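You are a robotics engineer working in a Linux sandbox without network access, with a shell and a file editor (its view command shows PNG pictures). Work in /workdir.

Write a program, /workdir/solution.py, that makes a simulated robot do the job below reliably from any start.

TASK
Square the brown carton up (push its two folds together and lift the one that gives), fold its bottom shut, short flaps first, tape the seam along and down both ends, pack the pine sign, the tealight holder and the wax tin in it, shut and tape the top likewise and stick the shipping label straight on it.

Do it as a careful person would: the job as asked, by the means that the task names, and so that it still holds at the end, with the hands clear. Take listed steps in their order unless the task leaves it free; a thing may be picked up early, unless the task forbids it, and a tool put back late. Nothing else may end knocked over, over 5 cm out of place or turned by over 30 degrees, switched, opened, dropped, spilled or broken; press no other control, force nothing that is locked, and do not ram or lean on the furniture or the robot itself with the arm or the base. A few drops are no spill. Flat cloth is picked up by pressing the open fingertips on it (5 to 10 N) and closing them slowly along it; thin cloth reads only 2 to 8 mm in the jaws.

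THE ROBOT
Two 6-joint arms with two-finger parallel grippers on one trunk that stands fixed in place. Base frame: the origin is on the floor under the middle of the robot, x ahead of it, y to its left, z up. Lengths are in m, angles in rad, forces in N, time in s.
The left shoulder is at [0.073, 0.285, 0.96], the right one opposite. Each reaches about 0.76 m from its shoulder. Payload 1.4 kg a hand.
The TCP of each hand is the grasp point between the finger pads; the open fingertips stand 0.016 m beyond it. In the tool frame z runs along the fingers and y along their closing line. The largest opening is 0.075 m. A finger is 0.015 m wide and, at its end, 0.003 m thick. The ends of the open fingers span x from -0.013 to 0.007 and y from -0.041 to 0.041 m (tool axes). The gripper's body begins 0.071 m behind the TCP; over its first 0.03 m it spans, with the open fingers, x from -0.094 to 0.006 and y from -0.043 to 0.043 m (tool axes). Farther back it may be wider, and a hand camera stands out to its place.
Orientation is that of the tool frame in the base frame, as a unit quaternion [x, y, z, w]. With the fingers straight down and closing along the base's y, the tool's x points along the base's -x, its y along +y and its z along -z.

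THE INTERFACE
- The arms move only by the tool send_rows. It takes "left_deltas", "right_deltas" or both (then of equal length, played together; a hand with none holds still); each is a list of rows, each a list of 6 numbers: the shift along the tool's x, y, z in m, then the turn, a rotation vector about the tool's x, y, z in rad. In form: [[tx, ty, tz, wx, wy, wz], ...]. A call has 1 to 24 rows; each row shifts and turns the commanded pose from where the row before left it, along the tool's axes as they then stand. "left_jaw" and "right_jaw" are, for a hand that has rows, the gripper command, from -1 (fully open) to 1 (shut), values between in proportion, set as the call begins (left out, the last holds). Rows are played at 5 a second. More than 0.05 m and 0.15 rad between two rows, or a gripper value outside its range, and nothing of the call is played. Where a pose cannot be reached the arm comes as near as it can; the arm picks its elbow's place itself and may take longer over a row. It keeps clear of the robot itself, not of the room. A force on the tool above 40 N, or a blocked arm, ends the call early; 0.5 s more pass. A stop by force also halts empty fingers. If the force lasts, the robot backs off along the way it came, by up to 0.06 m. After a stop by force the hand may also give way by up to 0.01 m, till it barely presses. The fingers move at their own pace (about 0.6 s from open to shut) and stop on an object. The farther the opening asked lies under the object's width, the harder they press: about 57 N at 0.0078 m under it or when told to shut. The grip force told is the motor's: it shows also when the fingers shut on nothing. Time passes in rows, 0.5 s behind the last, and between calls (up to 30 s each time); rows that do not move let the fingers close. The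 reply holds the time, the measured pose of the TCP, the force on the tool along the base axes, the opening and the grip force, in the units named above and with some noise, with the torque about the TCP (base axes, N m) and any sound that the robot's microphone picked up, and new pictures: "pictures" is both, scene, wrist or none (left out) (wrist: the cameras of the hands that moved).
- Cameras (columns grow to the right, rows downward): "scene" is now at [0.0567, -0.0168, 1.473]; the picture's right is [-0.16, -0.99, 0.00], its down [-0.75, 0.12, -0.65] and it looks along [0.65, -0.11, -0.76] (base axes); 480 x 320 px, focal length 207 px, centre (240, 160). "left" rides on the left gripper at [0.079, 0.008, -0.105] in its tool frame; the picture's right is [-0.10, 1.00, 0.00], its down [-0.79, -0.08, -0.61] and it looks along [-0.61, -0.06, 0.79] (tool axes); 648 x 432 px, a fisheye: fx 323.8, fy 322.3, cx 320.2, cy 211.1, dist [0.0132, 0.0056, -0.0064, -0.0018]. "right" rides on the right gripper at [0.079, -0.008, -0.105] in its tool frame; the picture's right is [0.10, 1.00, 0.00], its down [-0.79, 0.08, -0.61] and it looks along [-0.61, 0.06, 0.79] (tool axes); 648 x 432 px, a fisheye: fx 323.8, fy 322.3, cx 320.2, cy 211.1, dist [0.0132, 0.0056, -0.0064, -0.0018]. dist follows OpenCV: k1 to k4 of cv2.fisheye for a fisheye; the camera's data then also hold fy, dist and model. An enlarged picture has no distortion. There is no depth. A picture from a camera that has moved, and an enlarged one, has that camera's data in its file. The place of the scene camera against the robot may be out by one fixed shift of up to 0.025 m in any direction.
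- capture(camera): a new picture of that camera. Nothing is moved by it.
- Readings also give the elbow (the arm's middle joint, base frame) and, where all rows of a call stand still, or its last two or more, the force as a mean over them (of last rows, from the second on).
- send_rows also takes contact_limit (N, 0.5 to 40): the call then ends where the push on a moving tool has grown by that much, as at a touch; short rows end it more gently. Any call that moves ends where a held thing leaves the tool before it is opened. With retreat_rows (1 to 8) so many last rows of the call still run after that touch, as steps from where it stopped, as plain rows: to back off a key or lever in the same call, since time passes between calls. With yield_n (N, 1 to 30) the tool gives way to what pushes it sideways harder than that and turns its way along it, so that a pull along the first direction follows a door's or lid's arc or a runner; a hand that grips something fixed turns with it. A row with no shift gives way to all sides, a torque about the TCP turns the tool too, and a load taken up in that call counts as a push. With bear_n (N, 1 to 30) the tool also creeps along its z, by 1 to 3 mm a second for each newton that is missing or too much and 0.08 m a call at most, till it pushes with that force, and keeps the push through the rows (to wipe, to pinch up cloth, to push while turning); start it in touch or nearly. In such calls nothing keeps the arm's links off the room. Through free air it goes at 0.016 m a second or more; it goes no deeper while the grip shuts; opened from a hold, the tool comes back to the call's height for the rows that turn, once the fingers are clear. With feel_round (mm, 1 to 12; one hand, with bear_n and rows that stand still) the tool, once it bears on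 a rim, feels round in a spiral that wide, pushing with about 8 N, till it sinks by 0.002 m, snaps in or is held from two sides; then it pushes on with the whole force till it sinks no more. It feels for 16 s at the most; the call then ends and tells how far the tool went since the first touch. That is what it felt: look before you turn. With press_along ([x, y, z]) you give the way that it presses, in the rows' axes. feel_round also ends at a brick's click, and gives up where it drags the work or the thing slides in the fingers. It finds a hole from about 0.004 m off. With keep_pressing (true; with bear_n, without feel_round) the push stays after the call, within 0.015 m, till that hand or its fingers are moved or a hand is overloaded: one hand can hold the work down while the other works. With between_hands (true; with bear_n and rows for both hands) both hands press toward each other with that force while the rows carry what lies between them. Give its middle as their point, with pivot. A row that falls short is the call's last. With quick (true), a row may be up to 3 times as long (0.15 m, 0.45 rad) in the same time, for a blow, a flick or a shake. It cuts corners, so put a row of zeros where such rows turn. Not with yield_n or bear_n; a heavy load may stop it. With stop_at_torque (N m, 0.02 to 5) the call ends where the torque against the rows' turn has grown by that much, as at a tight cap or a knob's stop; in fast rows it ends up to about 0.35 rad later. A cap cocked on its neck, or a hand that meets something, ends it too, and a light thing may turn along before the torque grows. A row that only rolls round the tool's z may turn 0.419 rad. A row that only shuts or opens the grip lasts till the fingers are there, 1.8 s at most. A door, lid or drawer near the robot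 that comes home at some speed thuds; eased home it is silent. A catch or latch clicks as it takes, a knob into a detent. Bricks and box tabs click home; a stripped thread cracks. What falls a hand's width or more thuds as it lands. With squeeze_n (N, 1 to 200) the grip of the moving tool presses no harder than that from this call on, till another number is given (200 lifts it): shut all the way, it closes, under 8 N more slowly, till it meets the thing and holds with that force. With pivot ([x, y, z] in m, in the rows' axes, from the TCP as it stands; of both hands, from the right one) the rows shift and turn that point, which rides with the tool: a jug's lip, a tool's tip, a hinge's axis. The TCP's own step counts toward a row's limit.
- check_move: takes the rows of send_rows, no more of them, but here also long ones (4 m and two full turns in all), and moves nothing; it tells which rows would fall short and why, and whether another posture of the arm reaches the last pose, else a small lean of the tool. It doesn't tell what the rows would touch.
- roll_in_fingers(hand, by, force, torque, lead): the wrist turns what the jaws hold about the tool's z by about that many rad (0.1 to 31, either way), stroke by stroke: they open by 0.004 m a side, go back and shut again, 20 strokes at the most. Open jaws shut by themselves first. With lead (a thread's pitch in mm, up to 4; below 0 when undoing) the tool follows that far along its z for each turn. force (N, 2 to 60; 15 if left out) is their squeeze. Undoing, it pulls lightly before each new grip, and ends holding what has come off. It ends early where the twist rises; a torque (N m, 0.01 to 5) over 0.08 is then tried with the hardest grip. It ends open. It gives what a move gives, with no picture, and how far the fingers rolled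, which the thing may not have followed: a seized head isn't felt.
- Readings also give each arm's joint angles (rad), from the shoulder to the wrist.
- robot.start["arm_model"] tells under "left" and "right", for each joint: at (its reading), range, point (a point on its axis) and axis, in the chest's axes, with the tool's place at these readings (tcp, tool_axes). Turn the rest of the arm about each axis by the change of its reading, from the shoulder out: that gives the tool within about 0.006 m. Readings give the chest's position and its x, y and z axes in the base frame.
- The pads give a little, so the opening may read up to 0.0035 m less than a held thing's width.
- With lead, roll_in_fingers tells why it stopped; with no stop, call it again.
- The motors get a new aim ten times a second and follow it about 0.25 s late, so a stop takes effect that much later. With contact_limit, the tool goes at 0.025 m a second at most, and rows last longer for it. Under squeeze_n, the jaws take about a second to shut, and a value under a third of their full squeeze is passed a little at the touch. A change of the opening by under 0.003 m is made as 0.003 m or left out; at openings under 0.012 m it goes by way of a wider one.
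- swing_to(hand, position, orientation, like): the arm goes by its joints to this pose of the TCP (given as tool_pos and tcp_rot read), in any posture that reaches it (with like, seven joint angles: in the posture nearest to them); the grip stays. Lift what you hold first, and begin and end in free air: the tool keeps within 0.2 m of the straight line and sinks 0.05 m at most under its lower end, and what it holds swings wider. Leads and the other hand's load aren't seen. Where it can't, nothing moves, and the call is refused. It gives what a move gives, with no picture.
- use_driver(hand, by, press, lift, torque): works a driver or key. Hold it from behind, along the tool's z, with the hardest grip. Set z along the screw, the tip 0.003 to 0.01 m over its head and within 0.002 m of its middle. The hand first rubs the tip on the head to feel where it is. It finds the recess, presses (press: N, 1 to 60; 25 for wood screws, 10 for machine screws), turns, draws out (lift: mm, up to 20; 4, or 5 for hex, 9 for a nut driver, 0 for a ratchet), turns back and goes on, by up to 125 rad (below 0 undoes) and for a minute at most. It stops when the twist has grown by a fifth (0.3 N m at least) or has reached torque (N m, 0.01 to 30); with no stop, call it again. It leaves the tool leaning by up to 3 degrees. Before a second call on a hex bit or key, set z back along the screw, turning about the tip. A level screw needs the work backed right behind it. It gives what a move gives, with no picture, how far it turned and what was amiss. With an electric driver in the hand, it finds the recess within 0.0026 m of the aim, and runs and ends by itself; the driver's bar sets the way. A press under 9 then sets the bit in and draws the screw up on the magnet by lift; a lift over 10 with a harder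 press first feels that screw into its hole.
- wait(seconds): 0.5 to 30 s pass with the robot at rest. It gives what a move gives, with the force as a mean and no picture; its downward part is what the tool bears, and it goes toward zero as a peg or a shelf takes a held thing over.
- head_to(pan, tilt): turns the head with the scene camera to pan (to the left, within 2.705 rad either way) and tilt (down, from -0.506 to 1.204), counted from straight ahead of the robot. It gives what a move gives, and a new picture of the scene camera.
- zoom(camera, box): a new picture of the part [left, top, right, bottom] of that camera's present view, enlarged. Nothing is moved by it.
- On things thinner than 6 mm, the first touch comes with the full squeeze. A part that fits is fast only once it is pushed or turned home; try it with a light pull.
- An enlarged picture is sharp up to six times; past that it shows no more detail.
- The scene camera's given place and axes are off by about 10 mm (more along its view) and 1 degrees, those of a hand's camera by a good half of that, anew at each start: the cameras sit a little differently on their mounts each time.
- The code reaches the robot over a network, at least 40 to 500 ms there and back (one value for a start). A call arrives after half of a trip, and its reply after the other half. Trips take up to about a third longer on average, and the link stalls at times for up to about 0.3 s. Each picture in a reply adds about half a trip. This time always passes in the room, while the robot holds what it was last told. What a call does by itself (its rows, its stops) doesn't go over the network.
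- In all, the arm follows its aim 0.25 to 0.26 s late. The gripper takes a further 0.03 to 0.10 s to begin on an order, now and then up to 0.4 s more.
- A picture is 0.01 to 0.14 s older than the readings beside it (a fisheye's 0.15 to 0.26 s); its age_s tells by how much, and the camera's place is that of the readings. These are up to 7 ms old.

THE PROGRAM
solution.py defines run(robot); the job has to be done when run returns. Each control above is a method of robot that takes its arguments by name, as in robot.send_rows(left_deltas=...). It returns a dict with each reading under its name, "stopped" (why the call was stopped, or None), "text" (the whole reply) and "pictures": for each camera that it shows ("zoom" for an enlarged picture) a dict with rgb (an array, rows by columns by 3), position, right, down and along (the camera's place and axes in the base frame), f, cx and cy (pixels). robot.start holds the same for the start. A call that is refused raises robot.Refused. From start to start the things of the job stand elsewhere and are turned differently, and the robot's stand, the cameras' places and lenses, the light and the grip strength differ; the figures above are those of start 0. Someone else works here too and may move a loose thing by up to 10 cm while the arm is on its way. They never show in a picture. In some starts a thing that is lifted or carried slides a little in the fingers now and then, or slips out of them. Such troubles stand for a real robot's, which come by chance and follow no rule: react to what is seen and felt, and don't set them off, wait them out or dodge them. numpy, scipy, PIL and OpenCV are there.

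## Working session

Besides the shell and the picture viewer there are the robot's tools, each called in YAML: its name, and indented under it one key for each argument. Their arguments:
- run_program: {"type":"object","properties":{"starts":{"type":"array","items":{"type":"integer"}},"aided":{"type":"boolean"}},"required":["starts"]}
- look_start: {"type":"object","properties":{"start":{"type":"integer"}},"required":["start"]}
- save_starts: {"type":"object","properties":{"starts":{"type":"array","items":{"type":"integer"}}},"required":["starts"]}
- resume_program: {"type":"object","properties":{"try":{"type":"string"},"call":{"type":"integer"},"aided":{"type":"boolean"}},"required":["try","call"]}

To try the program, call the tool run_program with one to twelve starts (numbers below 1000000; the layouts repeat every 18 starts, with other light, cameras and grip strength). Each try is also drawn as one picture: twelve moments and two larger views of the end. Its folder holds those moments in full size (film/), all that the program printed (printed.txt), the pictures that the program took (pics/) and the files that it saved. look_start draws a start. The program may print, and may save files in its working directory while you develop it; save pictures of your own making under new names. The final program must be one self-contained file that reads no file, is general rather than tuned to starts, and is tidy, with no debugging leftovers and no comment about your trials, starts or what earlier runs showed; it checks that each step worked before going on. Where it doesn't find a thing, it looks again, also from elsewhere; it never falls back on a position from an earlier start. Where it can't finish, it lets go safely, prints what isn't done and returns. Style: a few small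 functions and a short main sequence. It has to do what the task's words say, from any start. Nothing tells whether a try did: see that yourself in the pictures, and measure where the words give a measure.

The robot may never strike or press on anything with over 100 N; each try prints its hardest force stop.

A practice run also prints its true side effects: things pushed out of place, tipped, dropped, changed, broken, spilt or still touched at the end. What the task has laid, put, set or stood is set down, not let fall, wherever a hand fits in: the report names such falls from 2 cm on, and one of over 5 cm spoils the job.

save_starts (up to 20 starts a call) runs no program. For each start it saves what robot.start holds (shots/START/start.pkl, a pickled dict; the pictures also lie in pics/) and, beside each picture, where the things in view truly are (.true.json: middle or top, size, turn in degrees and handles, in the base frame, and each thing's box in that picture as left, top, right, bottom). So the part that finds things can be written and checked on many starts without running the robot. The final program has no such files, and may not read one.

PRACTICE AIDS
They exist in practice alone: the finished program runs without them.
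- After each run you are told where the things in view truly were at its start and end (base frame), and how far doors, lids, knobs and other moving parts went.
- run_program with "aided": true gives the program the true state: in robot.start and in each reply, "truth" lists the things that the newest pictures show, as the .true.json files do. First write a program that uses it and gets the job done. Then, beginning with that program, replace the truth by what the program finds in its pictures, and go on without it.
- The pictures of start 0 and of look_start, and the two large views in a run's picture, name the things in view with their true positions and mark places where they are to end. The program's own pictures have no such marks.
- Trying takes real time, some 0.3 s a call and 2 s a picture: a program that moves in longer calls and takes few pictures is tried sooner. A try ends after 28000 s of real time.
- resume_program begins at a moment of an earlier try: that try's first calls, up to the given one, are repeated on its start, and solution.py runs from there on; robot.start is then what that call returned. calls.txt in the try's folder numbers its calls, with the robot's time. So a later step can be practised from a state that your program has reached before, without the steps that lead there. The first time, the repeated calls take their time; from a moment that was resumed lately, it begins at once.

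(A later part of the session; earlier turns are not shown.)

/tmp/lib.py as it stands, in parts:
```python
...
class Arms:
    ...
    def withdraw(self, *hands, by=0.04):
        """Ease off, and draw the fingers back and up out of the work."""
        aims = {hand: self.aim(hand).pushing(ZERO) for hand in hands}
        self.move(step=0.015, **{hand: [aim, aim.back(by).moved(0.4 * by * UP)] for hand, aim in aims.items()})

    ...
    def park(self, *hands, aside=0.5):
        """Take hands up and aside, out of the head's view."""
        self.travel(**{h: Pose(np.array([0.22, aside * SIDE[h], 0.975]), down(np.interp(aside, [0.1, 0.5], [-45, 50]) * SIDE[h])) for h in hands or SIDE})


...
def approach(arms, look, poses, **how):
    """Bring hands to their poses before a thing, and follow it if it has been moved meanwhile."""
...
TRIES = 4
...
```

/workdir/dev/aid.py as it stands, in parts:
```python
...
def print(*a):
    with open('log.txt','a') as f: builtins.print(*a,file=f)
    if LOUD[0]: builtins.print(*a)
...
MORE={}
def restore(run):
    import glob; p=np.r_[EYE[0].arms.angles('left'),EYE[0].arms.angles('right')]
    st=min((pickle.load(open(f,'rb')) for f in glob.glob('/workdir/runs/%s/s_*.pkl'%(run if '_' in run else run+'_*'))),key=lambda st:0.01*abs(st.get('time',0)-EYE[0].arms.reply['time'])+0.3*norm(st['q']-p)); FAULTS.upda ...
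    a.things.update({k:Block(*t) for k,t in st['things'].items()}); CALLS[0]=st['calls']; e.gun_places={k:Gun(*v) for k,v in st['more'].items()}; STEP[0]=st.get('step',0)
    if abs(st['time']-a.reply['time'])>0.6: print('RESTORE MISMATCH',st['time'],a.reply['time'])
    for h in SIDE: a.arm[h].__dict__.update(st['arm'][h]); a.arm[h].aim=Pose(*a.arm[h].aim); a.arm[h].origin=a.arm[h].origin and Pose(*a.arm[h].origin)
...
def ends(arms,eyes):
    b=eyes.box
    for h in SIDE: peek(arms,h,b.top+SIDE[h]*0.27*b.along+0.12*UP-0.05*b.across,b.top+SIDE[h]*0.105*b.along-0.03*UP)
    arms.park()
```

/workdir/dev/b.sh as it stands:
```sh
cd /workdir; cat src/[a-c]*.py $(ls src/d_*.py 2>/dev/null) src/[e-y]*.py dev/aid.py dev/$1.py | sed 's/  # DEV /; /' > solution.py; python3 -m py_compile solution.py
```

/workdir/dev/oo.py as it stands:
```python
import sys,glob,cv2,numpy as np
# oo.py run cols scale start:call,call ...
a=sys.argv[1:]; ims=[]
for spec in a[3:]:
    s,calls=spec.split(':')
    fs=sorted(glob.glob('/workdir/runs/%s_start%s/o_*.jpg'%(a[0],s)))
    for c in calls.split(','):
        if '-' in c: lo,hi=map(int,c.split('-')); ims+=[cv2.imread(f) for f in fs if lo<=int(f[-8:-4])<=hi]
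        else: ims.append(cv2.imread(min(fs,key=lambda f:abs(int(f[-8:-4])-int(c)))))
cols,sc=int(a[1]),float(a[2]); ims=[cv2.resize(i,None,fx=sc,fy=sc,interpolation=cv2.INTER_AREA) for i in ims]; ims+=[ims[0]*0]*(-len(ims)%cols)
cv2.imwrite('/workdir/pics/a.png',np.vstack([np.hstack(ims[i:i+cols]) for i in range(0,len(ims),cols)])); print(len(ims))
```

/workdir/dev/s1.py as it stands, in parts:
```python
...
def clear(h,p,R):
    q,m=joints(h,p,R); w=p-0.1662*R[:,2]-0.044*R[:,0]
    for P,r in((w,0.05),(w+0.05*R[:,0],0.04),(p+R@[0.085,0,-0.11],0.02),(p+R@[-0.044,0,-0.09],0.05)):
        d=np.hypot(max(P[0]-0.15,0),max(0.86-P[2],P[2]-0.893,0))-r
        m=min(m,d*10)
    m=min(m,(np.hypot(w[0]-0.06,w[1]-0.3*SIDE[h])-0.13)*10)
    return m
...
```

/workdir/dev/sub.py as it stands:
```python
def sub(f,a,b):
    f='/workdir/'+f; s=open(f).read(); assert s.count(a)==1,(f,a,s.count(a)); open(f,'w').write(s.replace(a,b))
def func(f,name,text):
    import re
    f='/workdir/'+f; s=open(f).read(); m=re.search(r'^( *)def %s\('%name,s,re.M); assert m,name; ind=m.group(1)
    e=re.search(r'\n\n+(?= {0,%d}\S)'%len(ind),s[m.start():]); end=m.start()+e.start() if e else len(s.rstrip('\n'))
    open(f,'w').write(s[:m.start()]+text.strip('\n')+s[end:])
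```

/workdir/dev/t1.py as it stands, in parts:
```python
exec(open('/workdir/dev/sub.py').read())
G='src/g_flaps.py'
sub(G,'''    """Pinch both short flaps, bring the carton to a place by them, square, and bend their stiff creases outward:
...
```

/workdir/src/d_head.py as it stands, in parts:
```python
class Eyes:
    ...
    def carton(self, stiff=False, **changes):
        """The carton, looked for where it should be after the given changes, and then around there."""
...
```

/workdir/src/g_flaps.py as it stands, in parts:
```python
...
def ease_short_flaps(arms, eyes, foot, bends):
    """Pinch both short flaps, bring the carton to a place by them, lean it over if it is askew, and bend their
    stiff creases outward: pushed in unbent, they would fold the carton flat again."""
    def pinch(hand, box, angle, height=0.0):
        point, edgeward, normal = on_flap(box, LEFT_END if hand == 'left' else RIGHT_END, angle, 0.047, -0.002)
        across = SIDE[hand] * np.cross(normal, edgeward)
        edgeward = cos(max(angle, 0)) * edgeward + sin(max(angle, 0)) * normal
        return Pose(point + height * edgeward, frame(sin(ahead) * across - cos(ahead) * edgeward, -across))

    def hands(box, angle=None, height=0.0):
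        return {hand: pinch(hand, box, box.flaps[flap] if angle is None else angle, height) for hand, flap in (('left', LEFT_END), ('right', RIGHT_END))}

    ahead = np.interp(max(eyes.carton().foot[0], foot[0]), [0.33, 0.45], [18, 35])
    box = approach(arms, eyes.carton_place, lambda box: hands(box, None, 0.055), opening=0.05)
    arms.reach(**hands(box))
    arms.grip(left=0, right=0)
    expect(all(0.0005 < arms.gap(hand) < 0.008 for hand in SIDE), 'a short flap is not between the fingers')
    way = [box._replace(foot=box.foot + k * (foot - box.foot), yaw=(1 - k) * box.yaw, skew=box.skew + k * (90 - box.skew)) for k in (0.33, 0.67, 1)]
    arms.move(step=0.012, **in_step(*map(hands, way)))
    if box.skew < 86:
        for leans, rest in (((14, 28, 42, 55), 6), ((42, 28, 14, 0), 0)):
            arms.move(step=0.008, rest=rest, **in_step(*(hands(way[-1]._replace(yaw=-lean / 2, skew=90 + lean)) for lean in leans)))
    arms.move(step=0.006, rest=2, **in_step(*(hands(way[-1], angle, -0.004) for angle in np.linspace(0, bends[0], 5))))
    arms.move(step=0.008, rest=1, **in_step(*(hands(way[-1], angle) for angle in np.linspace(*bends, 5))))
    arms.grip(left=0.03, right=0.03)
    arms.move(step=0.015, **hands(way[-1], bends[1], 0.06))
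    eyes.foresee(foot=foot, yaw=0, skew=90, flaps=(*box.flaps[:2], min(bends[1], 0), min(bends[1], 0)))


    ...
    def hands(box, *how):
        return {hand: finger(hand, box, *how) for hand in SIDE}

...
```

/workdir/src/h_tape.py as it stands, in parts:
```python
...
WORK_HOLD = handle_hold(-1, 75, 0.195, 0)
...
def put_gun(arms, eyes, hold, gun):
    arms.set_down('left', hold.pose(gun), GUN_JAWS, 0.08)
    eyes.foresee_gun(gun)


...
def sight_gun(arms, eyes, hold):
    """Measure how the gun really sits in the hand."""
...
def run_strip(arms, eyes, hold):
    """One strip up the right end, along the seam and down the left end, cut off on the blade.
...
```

resume_program:
  try: "227_start326"
  call: 205
  aided: true

```text
start 326: the program ran to its end; ended at 597 s after 46 calls; force stops 0; side effects: none; picture: runs/237_start326/film.png
truly, at the start (base frame, m): brown carton middle [0.426, -0.121, 0.742], turned -82.0 degrees; pine sign middle [0.388, -0.499, 0.764], turned 94.0 degrees; brown carton inside top [0.382, -0.127, 0.818], turned -82.0 degrees; tealight holder middle [0.507, -0.446, 0.775], turned 88.0 degrees; wax tin middle [0.51, -0.544, 0.769], turned 92.0 degrees; shipping label middle [0.559, 0.344, 0.83], turned -91.0 degrees; black work board middle [0.493, 0.273, 0.747], turned -91.0 degrees; red tape gun middle [0.485, 0.205, 0.784], turned -1.0 degrees; label feeder middle [0.585, 0.344, 0.792], turned -91.0 degrees; red work board middle [0.458, -0.497, 0.747], turned 92.0 degrees; brown carton right bottom flap middle [0.367, -0.311, 0.744], turned to -0.0 degrees (shut 90.0, open 0.0); brown carton back bottom flap middle [0.359, -0.282, 0.751], turned to 0.0 degrees (shut 90.0, open 0.0); brown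 carton back wall middle [0.447, -0.269, 0.751], turned to 178.0 degrees (shut 90.0, open 0.0)
truly, at the end (base frame, m): brown carton middle [0.325, -0.076, 0.866], turned -16.0 degrees; brown carton inside top [0.347, -0.003, 0.911], turned -16.0 degrees; tealight holder middle [0.507, -0.446, 0.775], turned 88.0 degrees; shipping label middle [0.559, 0.344, 0.83], turned -91.0 degrees; brown carton left bottom flap middle [0.292, -0.012, 0.951], turned to 0.3 degrees (shut 90.0, open 0.0); brown carton right bottom flap middle [0.494, -0.073, 0.951], turned to 2.6 degrees (shut 90.0, open 0.0); brown carton back bottom flap middle [0.463, -0.008, 0.955], turned to -3.1 degrees (shut 90.0, open 0.0); brown carton front bottom flap middle [0.325, -0.076, 0.955], turned to 1.2 degrees (shut 90.0, open 0.0); brown carton left wall middle [0.292, -0.012, 0.866], turned to 41.1 degrees (shut 90.0, open 0.0); brown carton right wall middle [0.495, -0.075, 0.866], turned to 41.1 degrees (shut 90.0, open 0.0); brown carton back wall middle [0.462, -0.01, 0.866], turned to 138.9 degrees (shut 90.0, open 0.0); brown carton left top flap middle [0.292, -0.012, 0.782], turned to 0.2 degrees (shut 90.0, open 0.0); brown carton right top flap middle [0.495, -0.075, 0.782], turned to 0.2 degrees (shut 90.0, open 0.0); brown carton back top flap middle [0.463, -0.009, 0.778], turned to -1.5 degrees (shut 90.0, open 0.0); brown carton front top flap middle [0.325, -0.077, 0.778], turned to -0.6 degrees (shut 90.0, open 0.0); carton leaflet middle [0.746, -0.146, 0.873], turned -89.0 degrees
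truly, parts that move: brown carton right bottom flap turns from 90 (shut) to 0 (open) degrees: -0 at the start, -0 to 2.6 on the way, 2.6 at the end; brown carton back bottom flap turns from 90 (shut) to 0 (open) degrees: 0 at the start, -3.1 to 0 on the way, -3.1 at the end; brown carton back wall turns from 90 (shut) to 0 (open) degrees: 178 at the start, 138.9 to 178 on the way, 138.9 at the end; brown carton front bottom flap turns from 90 (shut) to 0 (open) degrees: 1.2 at the start, 1.2 to 1.2 on the way, 1.2 at the end; brown carton left bottom flap turns from 90 (shut) to 0 (open) degrees: 0.3 at the start, 0.3 to 0.3 on the way, 0.3 at the end; brown carton left wall turns from 90 (shut) to 0 (open) degrees: 41.1 at the start, 41.1 to 41.1 on the way, 41.1 at the end; brown carton right wall turns from 90 (shut) to 0 (open) degrees: 41.1 at the start, 41.1 to 41.1 on the way, 41.1 at the end; brown carton front top flap turns from 90 (shut) to 0 (open) degrees: -0.6 at the start, -0.6 to -0.6 on the way, -0.6 at the end
RESTORE MISMATCH 442.4 449.1
 449 #204 > let_go
 467 #215 BOX 1 (0.416 -0.044) y77 a38[  1   3 -15   6] ?
 467 #216 STEP 5 folding the short bottom flaps
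 467 #217 BOX 1 (0.425 -0.043) y74 a46[  0   7 -12  15] ? Q 0.98 0.14 0.95
     #218 REACH left [0.22  0.5   1.031] [ 0.9  0.1  1.5  1.6 -0.   0.1] [-0.04]
     #218 REACH right [ 0.22  -0.5    1.045] [-0.9  0.1  1.4  1.6 -0.  -0.1] [-0.06]
 490 #220 > ease_short_flaps
 490 #221 BOX 1 (0.424 -0.043) y74 a46[  0   7 -12  14] ? Q 0.97 0.14 0.96
 490 #223 BOX 1 (0.425 -0.043) y74 a46[  0   7 -12  14] ? Q 0.98 0.15 0.95
 490 #224 BOX 1 (0.418 -0.047) y74 a40[  0  -1 -14  12] ?
 514 #226 BOX 1 (0.390 -0.039) y73 a40[  0  -1 -14  12] TRUE 1 (0.393 -0.043) y74 a41[ 1 -3  0  3] Q 0.46 0.05 0.47
 514 #227 BOX 1 (0.366 -0.176) y181 a74[ 6  5 93 11] TRUE 1 (0.393 -0.043) y74 a41[ 1 -3  0  3] Q 0.91 0.06 0.31
Trouble folding the short bottom flaps: the carton is not found
#227 T fold_short_flaps>ease_bottom>ease_short_flaps>approach>carton_place>carton>find_carton: the carton is not found
 514 #228 > let_go
 535 #236 BOX 1 (0.424 -0.043) y74 a46[  0   7 -12  14] ? Q 0.97 0.13 0.95
 535 #238 BOX 1 (0.426 -0.043) y74 a46[  0   7 -12  15] ? Q 0.97 0.14 0.95
     #239 REACH left [0.22  0.5   1.031] [ 0.9  0.1  1.5  1.6 -0.   0.1] [-0.04]
     #239 REACH right [ 0.22  -0.5    1.045] [-0.9  0.1  1.4  1.6 -0.  -0.1] [-0.06]
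 559 #241 > ease_short_flaps
 559 #242 BOX 1 (0.426 -0.043) y74 a46[  0   7 -12  15] ? Q 0.97 0.14 0.96
 559 #243 BOX 1 (0.418 -0.044) y76 a39[  1   0 -15   9] ?
 559 #244 BOX 1 (0.420 -0.045) y76 a39[  1   0 -15   9] ? Q 0.97 0.14 0.96
 584 #247 BOX 1 (0.388 -0.040) y73 a39[  1   0 -15   9] TRUE 1 (0.393 -0.043) y74 a41[ 1 -3  0  3] Q 0.44 0.06 0.49
 584 #248 BOX 1 (0.388 -0.040) y73 a39[  1   0 -15   9] TRUE 1 (0.393 -0.043) y74 a41[ 1 -3  0  3] Q 0.51 0.06 0.50
Trouble folding the short bottom flaps: the carton is not found
#248 T fold_short_flaps>ease_bottom>ease_short_flaps>approach>carton_place>carton>find_carton: the carton is not found
FAILED step 5 #249
```

```bash
cd /workdir && grep -n "def approach" -A22 src/*.py | cut -d- -f3- ; python3 dev/oo.py 237 3 0.9 326:215,221,226 2>&1 | tail -1
```

```text
src/e_square.py:13:def approach(arms, look, poses, **how):
    """Bring hands to their poses before a thing, and follow it if it has been moved meanwhile."""
    thing = look()
    for limit in (0.015, 0.02, 0.025, 0.025):
        arms.travel(**poses(thing), **how)
        thing = look()
        if all(norm(pose.point - arms.aim(hand).point) < limit for hand, pose in poses(thing).items()):
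            return thing
    raise Trouble('it does not stay in its place')


def board_gaps(arms, box):
    corners = box.corners() * [1, 1, 0] + (TABLE + 0.007) * UP
    return [arms.things[name].gap(corners).min() for name in ('black board', 'red board', 'leaflet')]


def fold_room(arms, box):
    """How much room the flat carton has, and the hands on the table beside its folds."""
    folds = box.foot + np.outer([HALF_LENGTH, -0.255], box.along) + 0.007 * UP
    gaps = [2 * (arms.things[name].gap(folds).min() - need) for name, need in (('black board', 0.03), ('red board', 0.052))]
    hands = {hand: [Pose(fold + out * box.along - 0.012 * box.across, aimed(box, 0, lean))]
             for hand, fold, out, lean in zip(SIDE, folds, (0.013, -0.023), (-22, 43))}
    return min(0.015, *gaps, *board_gaps(arms, box), arms.room(['carton'], **hands) + 0.01)
3
```

View /workdir/pics/a.png

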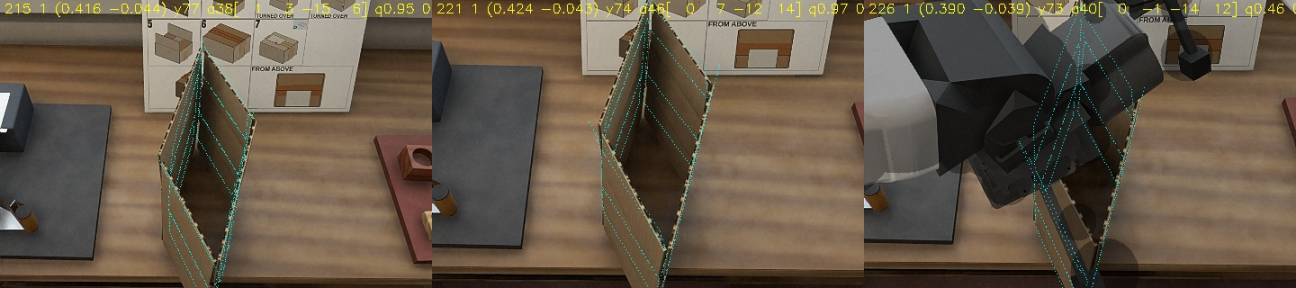

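```bash
cd /workdir && python3 - <<'E'
exec(open('/workdir/dev/sub.py').read())
sub('src/g_flaps.py','''    box = approach(arms, eyes.carton_place, lambda box: hands(box, None, 0.055), opening=0.05)
''','''    hidden_by_hands = abs(eyes.box.yaw) > 45
    box = approach(arms, (lambda: eyes.box) if hidden_by_hands else eyes.carton_place, lambda box: hands(box, None, 0.055), opening=0.05)
''')
E
sh dev/b.sh m3
```

```text
(no output)
```

resume_program:
  try: "227_start326"
  call: 205
  aided: true

```text
start 326: the program ran to its end; ended at 595 s after 58 calls; force stops 0; side effects: none; picture: runs/238_start326/film.png
truly, at the start (base frame, m): brown carton middle [0.426, -0.121, 0.742], turned -82.0 degrees; pine sign middle [0.388, -0.499, 0.764], turned 94.0 degrees; brown carton inside top [0.382, -0.127, 0.818], turned -82.0 degrees; tealight holder middle [0.507, -0.446, 0.775], turned 88.0 degrees; wax tin middle [0.51, -0.544, 0.769], turned 92.0 degrees; shipping label middle [0.559, 0.344, 0.83], turned -91.0 degrees; black work board middle [0.493, 0.273, 0.747], turned -91.0 degrees; red tape gun middle [0.485, 0.205, 0.784], turned -1.0 degrees; label feeder middle [0.585, 0.344, 0.792], turned -91.0 degrees; red work board middle [0.458, -0.497, 0.747], turned 92.0 degrees; brown carton right bottom flap middle [0.367, -0.311, 0.744], turned to -0.0 degrees (shut 90.0, open 0.0); brown carton back bottom flap middle [0.359, -0.282, 0.751], turned to 0.0 degrees (shut 90.0, open 0.0); brown carton back wall middle [0.447, -0.269, 0.751], turned to 178.0 degrees (shut 90.0, open 0.0)
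truly, at the end (base frame, m): brown carton middle [0.295, -0.061, 0.866], turned -62.0 degrees; brown carton inside top [0.363, -0.025, 0.911], turned -62.0 degrees; shipping label middle [0.559, 0.344, 0.83], turned -91.0 degrees; brown carton right bottom flap middle [0.399, -0.09, 0.9], turned to 109.4 degrees (shut 90.0, open 0.0); brown carton left bottom flap middle [0.33, 0.034, 0.901], turned to 109.3 degrees (shut 90.0, open 0.0); brown carton right wall middle [0.415, -0.123, 0.866], turned to 87.3 degrees (shut 90.0, open 0.0); brown carton back bottom flap middle [0.442, 0.009, 0.954], turned to -13.3 degrees (shut 90.0, open 0.0); brown carton left wall middle [0.315, 0.066, 0.866], turned to 87.3 degrees (shut 90.0, open 0.0); brown carton front bottom flap middle [0.29, -0.064, 0.955], turned to -9.7 degrees (shut 90.0, open 0.0); brown carton back wall middle [0.434, 0.005, 0.866], turned to 92.7 degrees (shut 90.0, open 0.0); brown carton right top flap middle [0.415, -0.124, 0.781], turned to -1.3 degrees (shut 90.0, open 0.0); brown carton left top flap middle [0.315, 0.065, 0.781], turned to 1.2 degrees (shut 90.0, open 0.0); brown carton back top flap middle [0.431, 0.003, 0.778], turned to 5.5 degrees (shut 90.0, open 0.0); brown carton front top flap middle [0.293, -0.062, 0.778], turned to -3.4 degrees (shut 90.0, open 0.0); carton leaflet middle [0.746, -0.146, 0.873], turned -89.0 degrees; black work board middle [0.493, 0.273, 0.747], turned -91.0 degrees
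truly, parts that move: brown carton right bottom flap turns from 90 (shut) to 0 (open) degrees: -0 at the start, -44.6 to 172 on the way, 109.4 at the end; brown carton back bottom flap turns from 90 (shut) to 0 (open) degrees: 0 at the start, -30.9 to 0 on the way, -13.3 at the end; brown carton back wall turns from 90 (shut) to 0 (open) degrees: 178 at the start, 45 to 178 on the way, 92.7 at the end; brown carton front bottom flap turns from 90 (shut) to 0 (open) degrees: 1.2 at the start, -25.2 to 1.2 on the way, -9.7 at the end; brown carton left bottom flap turns from 90 (shut) to 0 (open) degrees: 0.3 at the start, -43.5 to 172 on the way, 109.3 at the end; brown carton left wall turns from 90 (shut) to 0 (open) degrees: 41.1 at the start, 41.1 to 135 on the way, 87.3 at the end; brown carton right wall turns from 90 (shut) to 0 (open) degrees: 41.1 at the start, 41.1 to 135 on the way, 87.3 at the end; brown carton front top flap turns from 90 (shut) to 0 (open) degrees: -0.6 at the start, -3.6 to -0.5 on the way, -3.4 at the end
RESTORE MISMATCH 442.4 449.1
 449 #204 > let_go
 467 #215 BOX 1 (0.416 -0.044) y77 a38[  1   3 -14   6] ?
 467 #216 STEP 5 folding the short bottom flaps
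 467 #217 BOX 1 (0.424 -0.043) y74 a46[  0   7 -12  15] ? Q 0.97 0.14 0.95
     #218 REACH left [0.22  0.5   1.031] [ 0.9  0.1  1.5  1.6 -0.   0.1] [-0.04]
     #218 REACH right [ 0.22  -0.5    1.045] [-0.9  0.1  1.4  1.6 -0.  -0.1] [-0.06]
 491 #220 > ease_short_flaps
 491 #221 BOX 1 (0.424 -0.043) y74 a46[  0   7 -13  15] ? Q 0.97 0.14 0.95
 534 #234 BOX 1 (0.360 -0.019) y5 a85[ -3   1 -15 -15]
 561 #247 BOX 1 (0.360 -0.023) y27 a90[-6 31 75 87] TRUE 1 (0.360 -0.026) y27 a91[-10 -13  82  86]
 561 #248 BOX 1 (0.360 -0.023) y27 a90[-6 31 75 87] TRUE 1 (0.360 -0.026) y27 a91[-10 -13  82  86]
     #248 REACH right [ 0.401 -0.104  0.967] [ 0.3  0.6  1.2  1.6  0.8 -1.9] [-0.05]
 568 #250 BOX 1 (0.360 -0.023) y27 a90[-6 31 75 87] TRUE 1 (0.360 -0.026) y27 a91[-10 -13  82  86]
     #259 REACH right [ 0.405 -0.11   0.974] [ 0.2  0.6  1.2  1.6  0.8 -2. ] [-0.1]
 590 #261 BOX 1 (0.365 -0.024) y28 a87[ -6  31 105 108] TRUE 1 (0.365 -0.028) y28 a87[-10 -13 109 109]
DONE to step 5 #261
```

```bash
cd /workdir && cat > dev/m3.py <<'E'
LOUD=[1]; TRACE={'roll'}; SHOW='zoom'; TRIES=1
def main(arms,eyes):
    restore('227_start330')
    hold=sight_gun(arms,eyes,WORK_HOLD); MORE['hold']=hold
    print(run_strip(arms,eyes,hold))
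    TRACE.clear(); arms.withdraw('right'); put_gun(arms, eyes, hold, eyes.gun_places['stand']); arms.park(); eyes.carton(); ends(arms,eyes)
E
sh dev/b.sh m3
```

```text
(no output)
```

resume_program:
  try: "227_start330"
  call: 311
  aided: true

```text
start 330: the program ran to its end; ended at 686 s after 63 calls; force stops 0; side effects: none; picture: runs/239_start330/film.png
truly, at the start (base frame, m): pine sign middle [0.512, -0.523, 0.764], turned -168.0 degrees; brown carton inside top [0.466, 0.028, 0.818], turned -107.0 degrees; tealight holder middle [0.442, -0.414, 0.775], turned -174.0 degrees; wax tin middle [0.538, -0.396, 0.769], turned -170.0 degrees; shipping label middle [0.646, 0.452, 0.83], turned -87.0 degrees; brown carton left bottom flap middle [0.437, 0.069, 0.748], turned to 0.0 degrees (shut 90.0, open 0.0); brown carton front bottom flap middle [0.424, 0.041, 0.742], turned to 0.0 degrees (shut 90.0, open 0.0); brown carton left wall middle [0.518, 0.044, 0.748], turned to 2.0 degrees (shut 90.0, open 0.0); brown carton back bottom flap middle [0.38, -0.102, 0.751], turned to 0.0 degrees (shut 90.0, open 0.0); brown carton back wall middle [0.464, -0.128, 0.751], turned to 178.0 degrees (shut 90.0, open 0.0); brown carton left top flap middle [0.599, 0.019, 0.748], turned to 0.0 degrees (shut 90.0, open 0.0); brown carton front top flap middle [0.594, -0.011, 0.742], turned to 0.0 degrees (shut 90.0, open 0.0); brown carton back top flap middle [0.549, -0.155, 0.751], turned to 0.0 degrees (shut 90.0, open 0.0); red tape gun middle [0.582, 0.309, 0.784], turned 3.0 degrees; black work board middle [0.585, 0.377, 0.747], turned -87.0 degrees; red work board middle [0.5, -0.454, 0.747], turned -170.0 degrees
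truly, at the end (base frame, m): brown carton middle [0.346, 0.076, 0.866], turned -120.0 degrees; pine sign middle [0.512, -0.523, 0.764], turned -168.0 degrees; brown carton inside top [0.412, 0.038, 0.911], turned -120.0 degrees; tealight holder middle [0.442, -0.414, 0.775], turned -174.0 degrees; wax tin middle [0.538, -0.396, 0.769], turned -170.0 degrees; red tape gun middle [0.48, 0.494, 0.784], turned -71.0 degrees; red work board middle [0.5, -0.454, 0.747], turned -170.0 degrees
truly, parts that move: brown carton left bottom flap turns from 90 (shut) to 0 (open) degrees: 0 at the start, 0 to 94.6 on the way, 92.5 at the end; brown carton front bottom flap turns from 90 (shut) to 0 (open) degrees: 0 at the start, 0 to 90.6 on the way, 90.5 at the end; brown carton left wall turns from 90 (shut) to 0 (open) degrees: 2 at the start, 2 to 90.1 on the way, 90 at the end; brown carton back bottom flap turns from 90 (shut) to 0 (open) degrees: 0 at the start, 0 to 90.6 on the way, 90.4 at the end; brown carton back wall turns from 90 (shut) to 0 (open) degrees: 178 at the start, 89.9 to 178 on the way, 90 at the end; brown carton left top flap turns from 90 (shut) to 0 (open) degrees: 0 at the start, 0 to 0.7 on the way, 0.7 at the end; brown carton front top flap turns from 90 (shut) to 0 (open) degrees: 0 at the start, 0 to 1.4 on the way, 0.6 at the end; brown carton back top flap turns from 90 (shut) to 0 (open) degrees: 0 at the start, -0.1 to 0 on the way, -0.1 at the end
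 585 #312 held gun off [ 1. -4.  2.] [-1. -0.  1.] true [ 3. -2. -0.]
 585 #312 > run_strip
 588 #314  .roll L(-2 -12 -6) T 1 (0.407 0.037) y-29 a90[91 91 94 98] G(-2 -131 42) rot(1 0 -1) apart 42
 591 #316  .roll L(-5 -11 -4) T 1 (0.407 0.036) y-28 a90[91 90 94 98] G(0 -131 -45) rot(1 0 1) apart 37
 593 #318  .roll L(1 2 2) T 1 (0.407 0.036) y-28 a90[90 90 94 98] G(0 -122 -50) rot(1 0 2) apart 37
     #319 heard: rip
 595 #320  .roll L(-1 -3 2) T 1 (0.408 0.037) y-29 a90[90 90 93 98] G(0 -120 -50) rot(1 0 0) apart 35
     #321 heard: rip
 597 #322  .roll L(0 -6 11) T 1 (0.411 0.037) y-30 a90[90 90 93 98] G(-5 -120 -37) rot(0 0 2) apart 36
     #323 heard: rip
 598 #324  .roll L(1 -7 12) T 1 (0.411 0.037) y-30 a90[90 90 93 98] G(-3 -118 -17) rot(1 0 -1) apart 38
 600 #326  .roll L(-8 -7 -1) T 1 (0.411 0.037) y-30 a90[90 90 92 98] G(2 -109 8) rot(1 0 0) apart 32
 602 #328  .roll L(-3 1 -6) T 1 (0.411 0.037) y-30 a90[90 90 92 98] G(3 -98 16) rot(0 0 -1) apart 32
     #329 heard: rip
 604 #330  .roll L(5 2 0) T 1 (0.411 0.037) y-30 a90[90 90 92 98] G(-1 -90 11) rot(1 0 1) apart 36
     #331 heard: rip
 607 #332  .roll L(-2 -5 1) T 1 (0.411 0.037) y-30 a90[90 90 92 98] G(3 -25 11) rot(1 0 -1) apart 25
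     #333 heard: rip
 609 #334  .roll L(1 5 2) T 1 (0.411 0.037) y-30 a90[90 90 92 98] G(4 24 12) rot(0 0 0) apart 53
     #335 heard: rip
 611 #336  .roll L(2 0 2) T 1 (0.411 0.037) y-30 a90[90 90 92 98] G(-2 82 11) rot(0 0 -1) apart 109
 615 #338 BOX 1 (0.412 0.039) y-30 a90[90 90 90 90] TRUE 1 (0.411 0.037) y-30 a90[90 90 92 98]
     #343 heard: rip
 624 #344  .roll L(-3 -2 0) T 1 (0.411 0.037) y-30 a90[90 90 92 98] G(3 113 10) rot(1 -1 -1) apart 150
 626 #346  .roll L(-3 1 -3) T 1 (0.411 0.037) y-30 a90[90 90 92 98] G(6 122 -18) rot(0 -1 -1) apart 160
     #347 heard: rip
 628 #348  .roll L(11 8 -7) T 1 (0.406 0.035) y-30 a90[90 90 92 98] G(-4 114 -32) rot(1 -1 0) apart 154
     #349 heard: rip
 630 #350  .roll L(10 8 -4) T 1 (0.406 0.034) y-30 a90[90 90 92 98] G(-1 114 -52) rot(1 -1 0) apart 158
 633 #352  .roll L(-10 14 -5) T 1 (0.406 0.034) y-30 a90[90 90 92 98] G(19 121 -51) rot(1 -1 0) apart 129
     #353 heard: snap
 636 #354  .roll L(-1 -5 19) T 1 (0.406 0.035) y-30 a90[90 90 92 98] G(-1 181 39) rot(1 0 1) apart 149
True
 650 #358 down 22 held up 1 F(2 1 -1)
 651 #359 down 11 held up 1 F(1 1 -1)
 652 #360 down 2 held up -0 F(0 0 1)
 654 #361 down -7 held up 8 F(-1 0 3)
```

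```bash
cd /workdir && ls runs/239_start330 | grep o_ | tail -3; python3 dev/oo.py 239 3 0.9 326:0 >/dev/null 2>&1; python3 - <<'E'
import cv2,glob,numpy as np
f=sorted(glob.glob('/workdir/runs/239_start330/o_*.jpg'))[-3:]
cv2.imwrite('/workdir/pics/a.png',np.hstack([cv2.resize(cv2.imread(x),(450,300)) for x in f]))
E
```

```text
o_0366.jpg
o_0369.jpg
o_0371.jpg
```

View /workdir/pics/a.png

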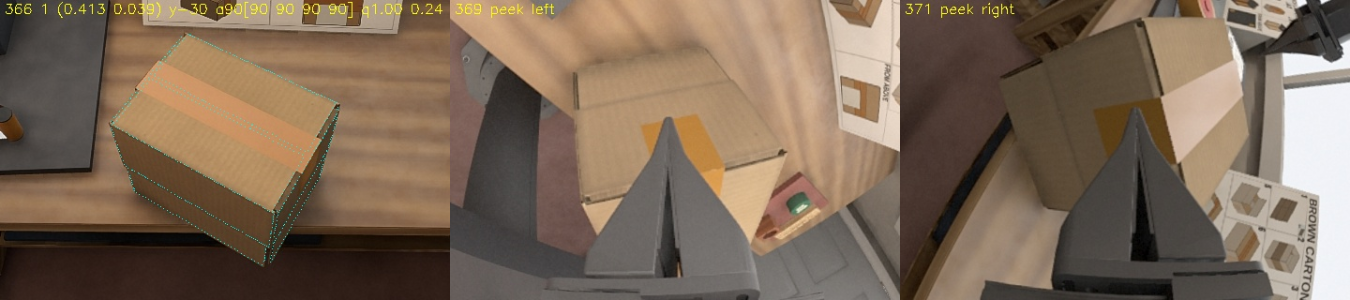

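```bash
cd /workdir && cp -r src src_bak240 && sh dev/b.sh m1
```

```text
(no output)
```

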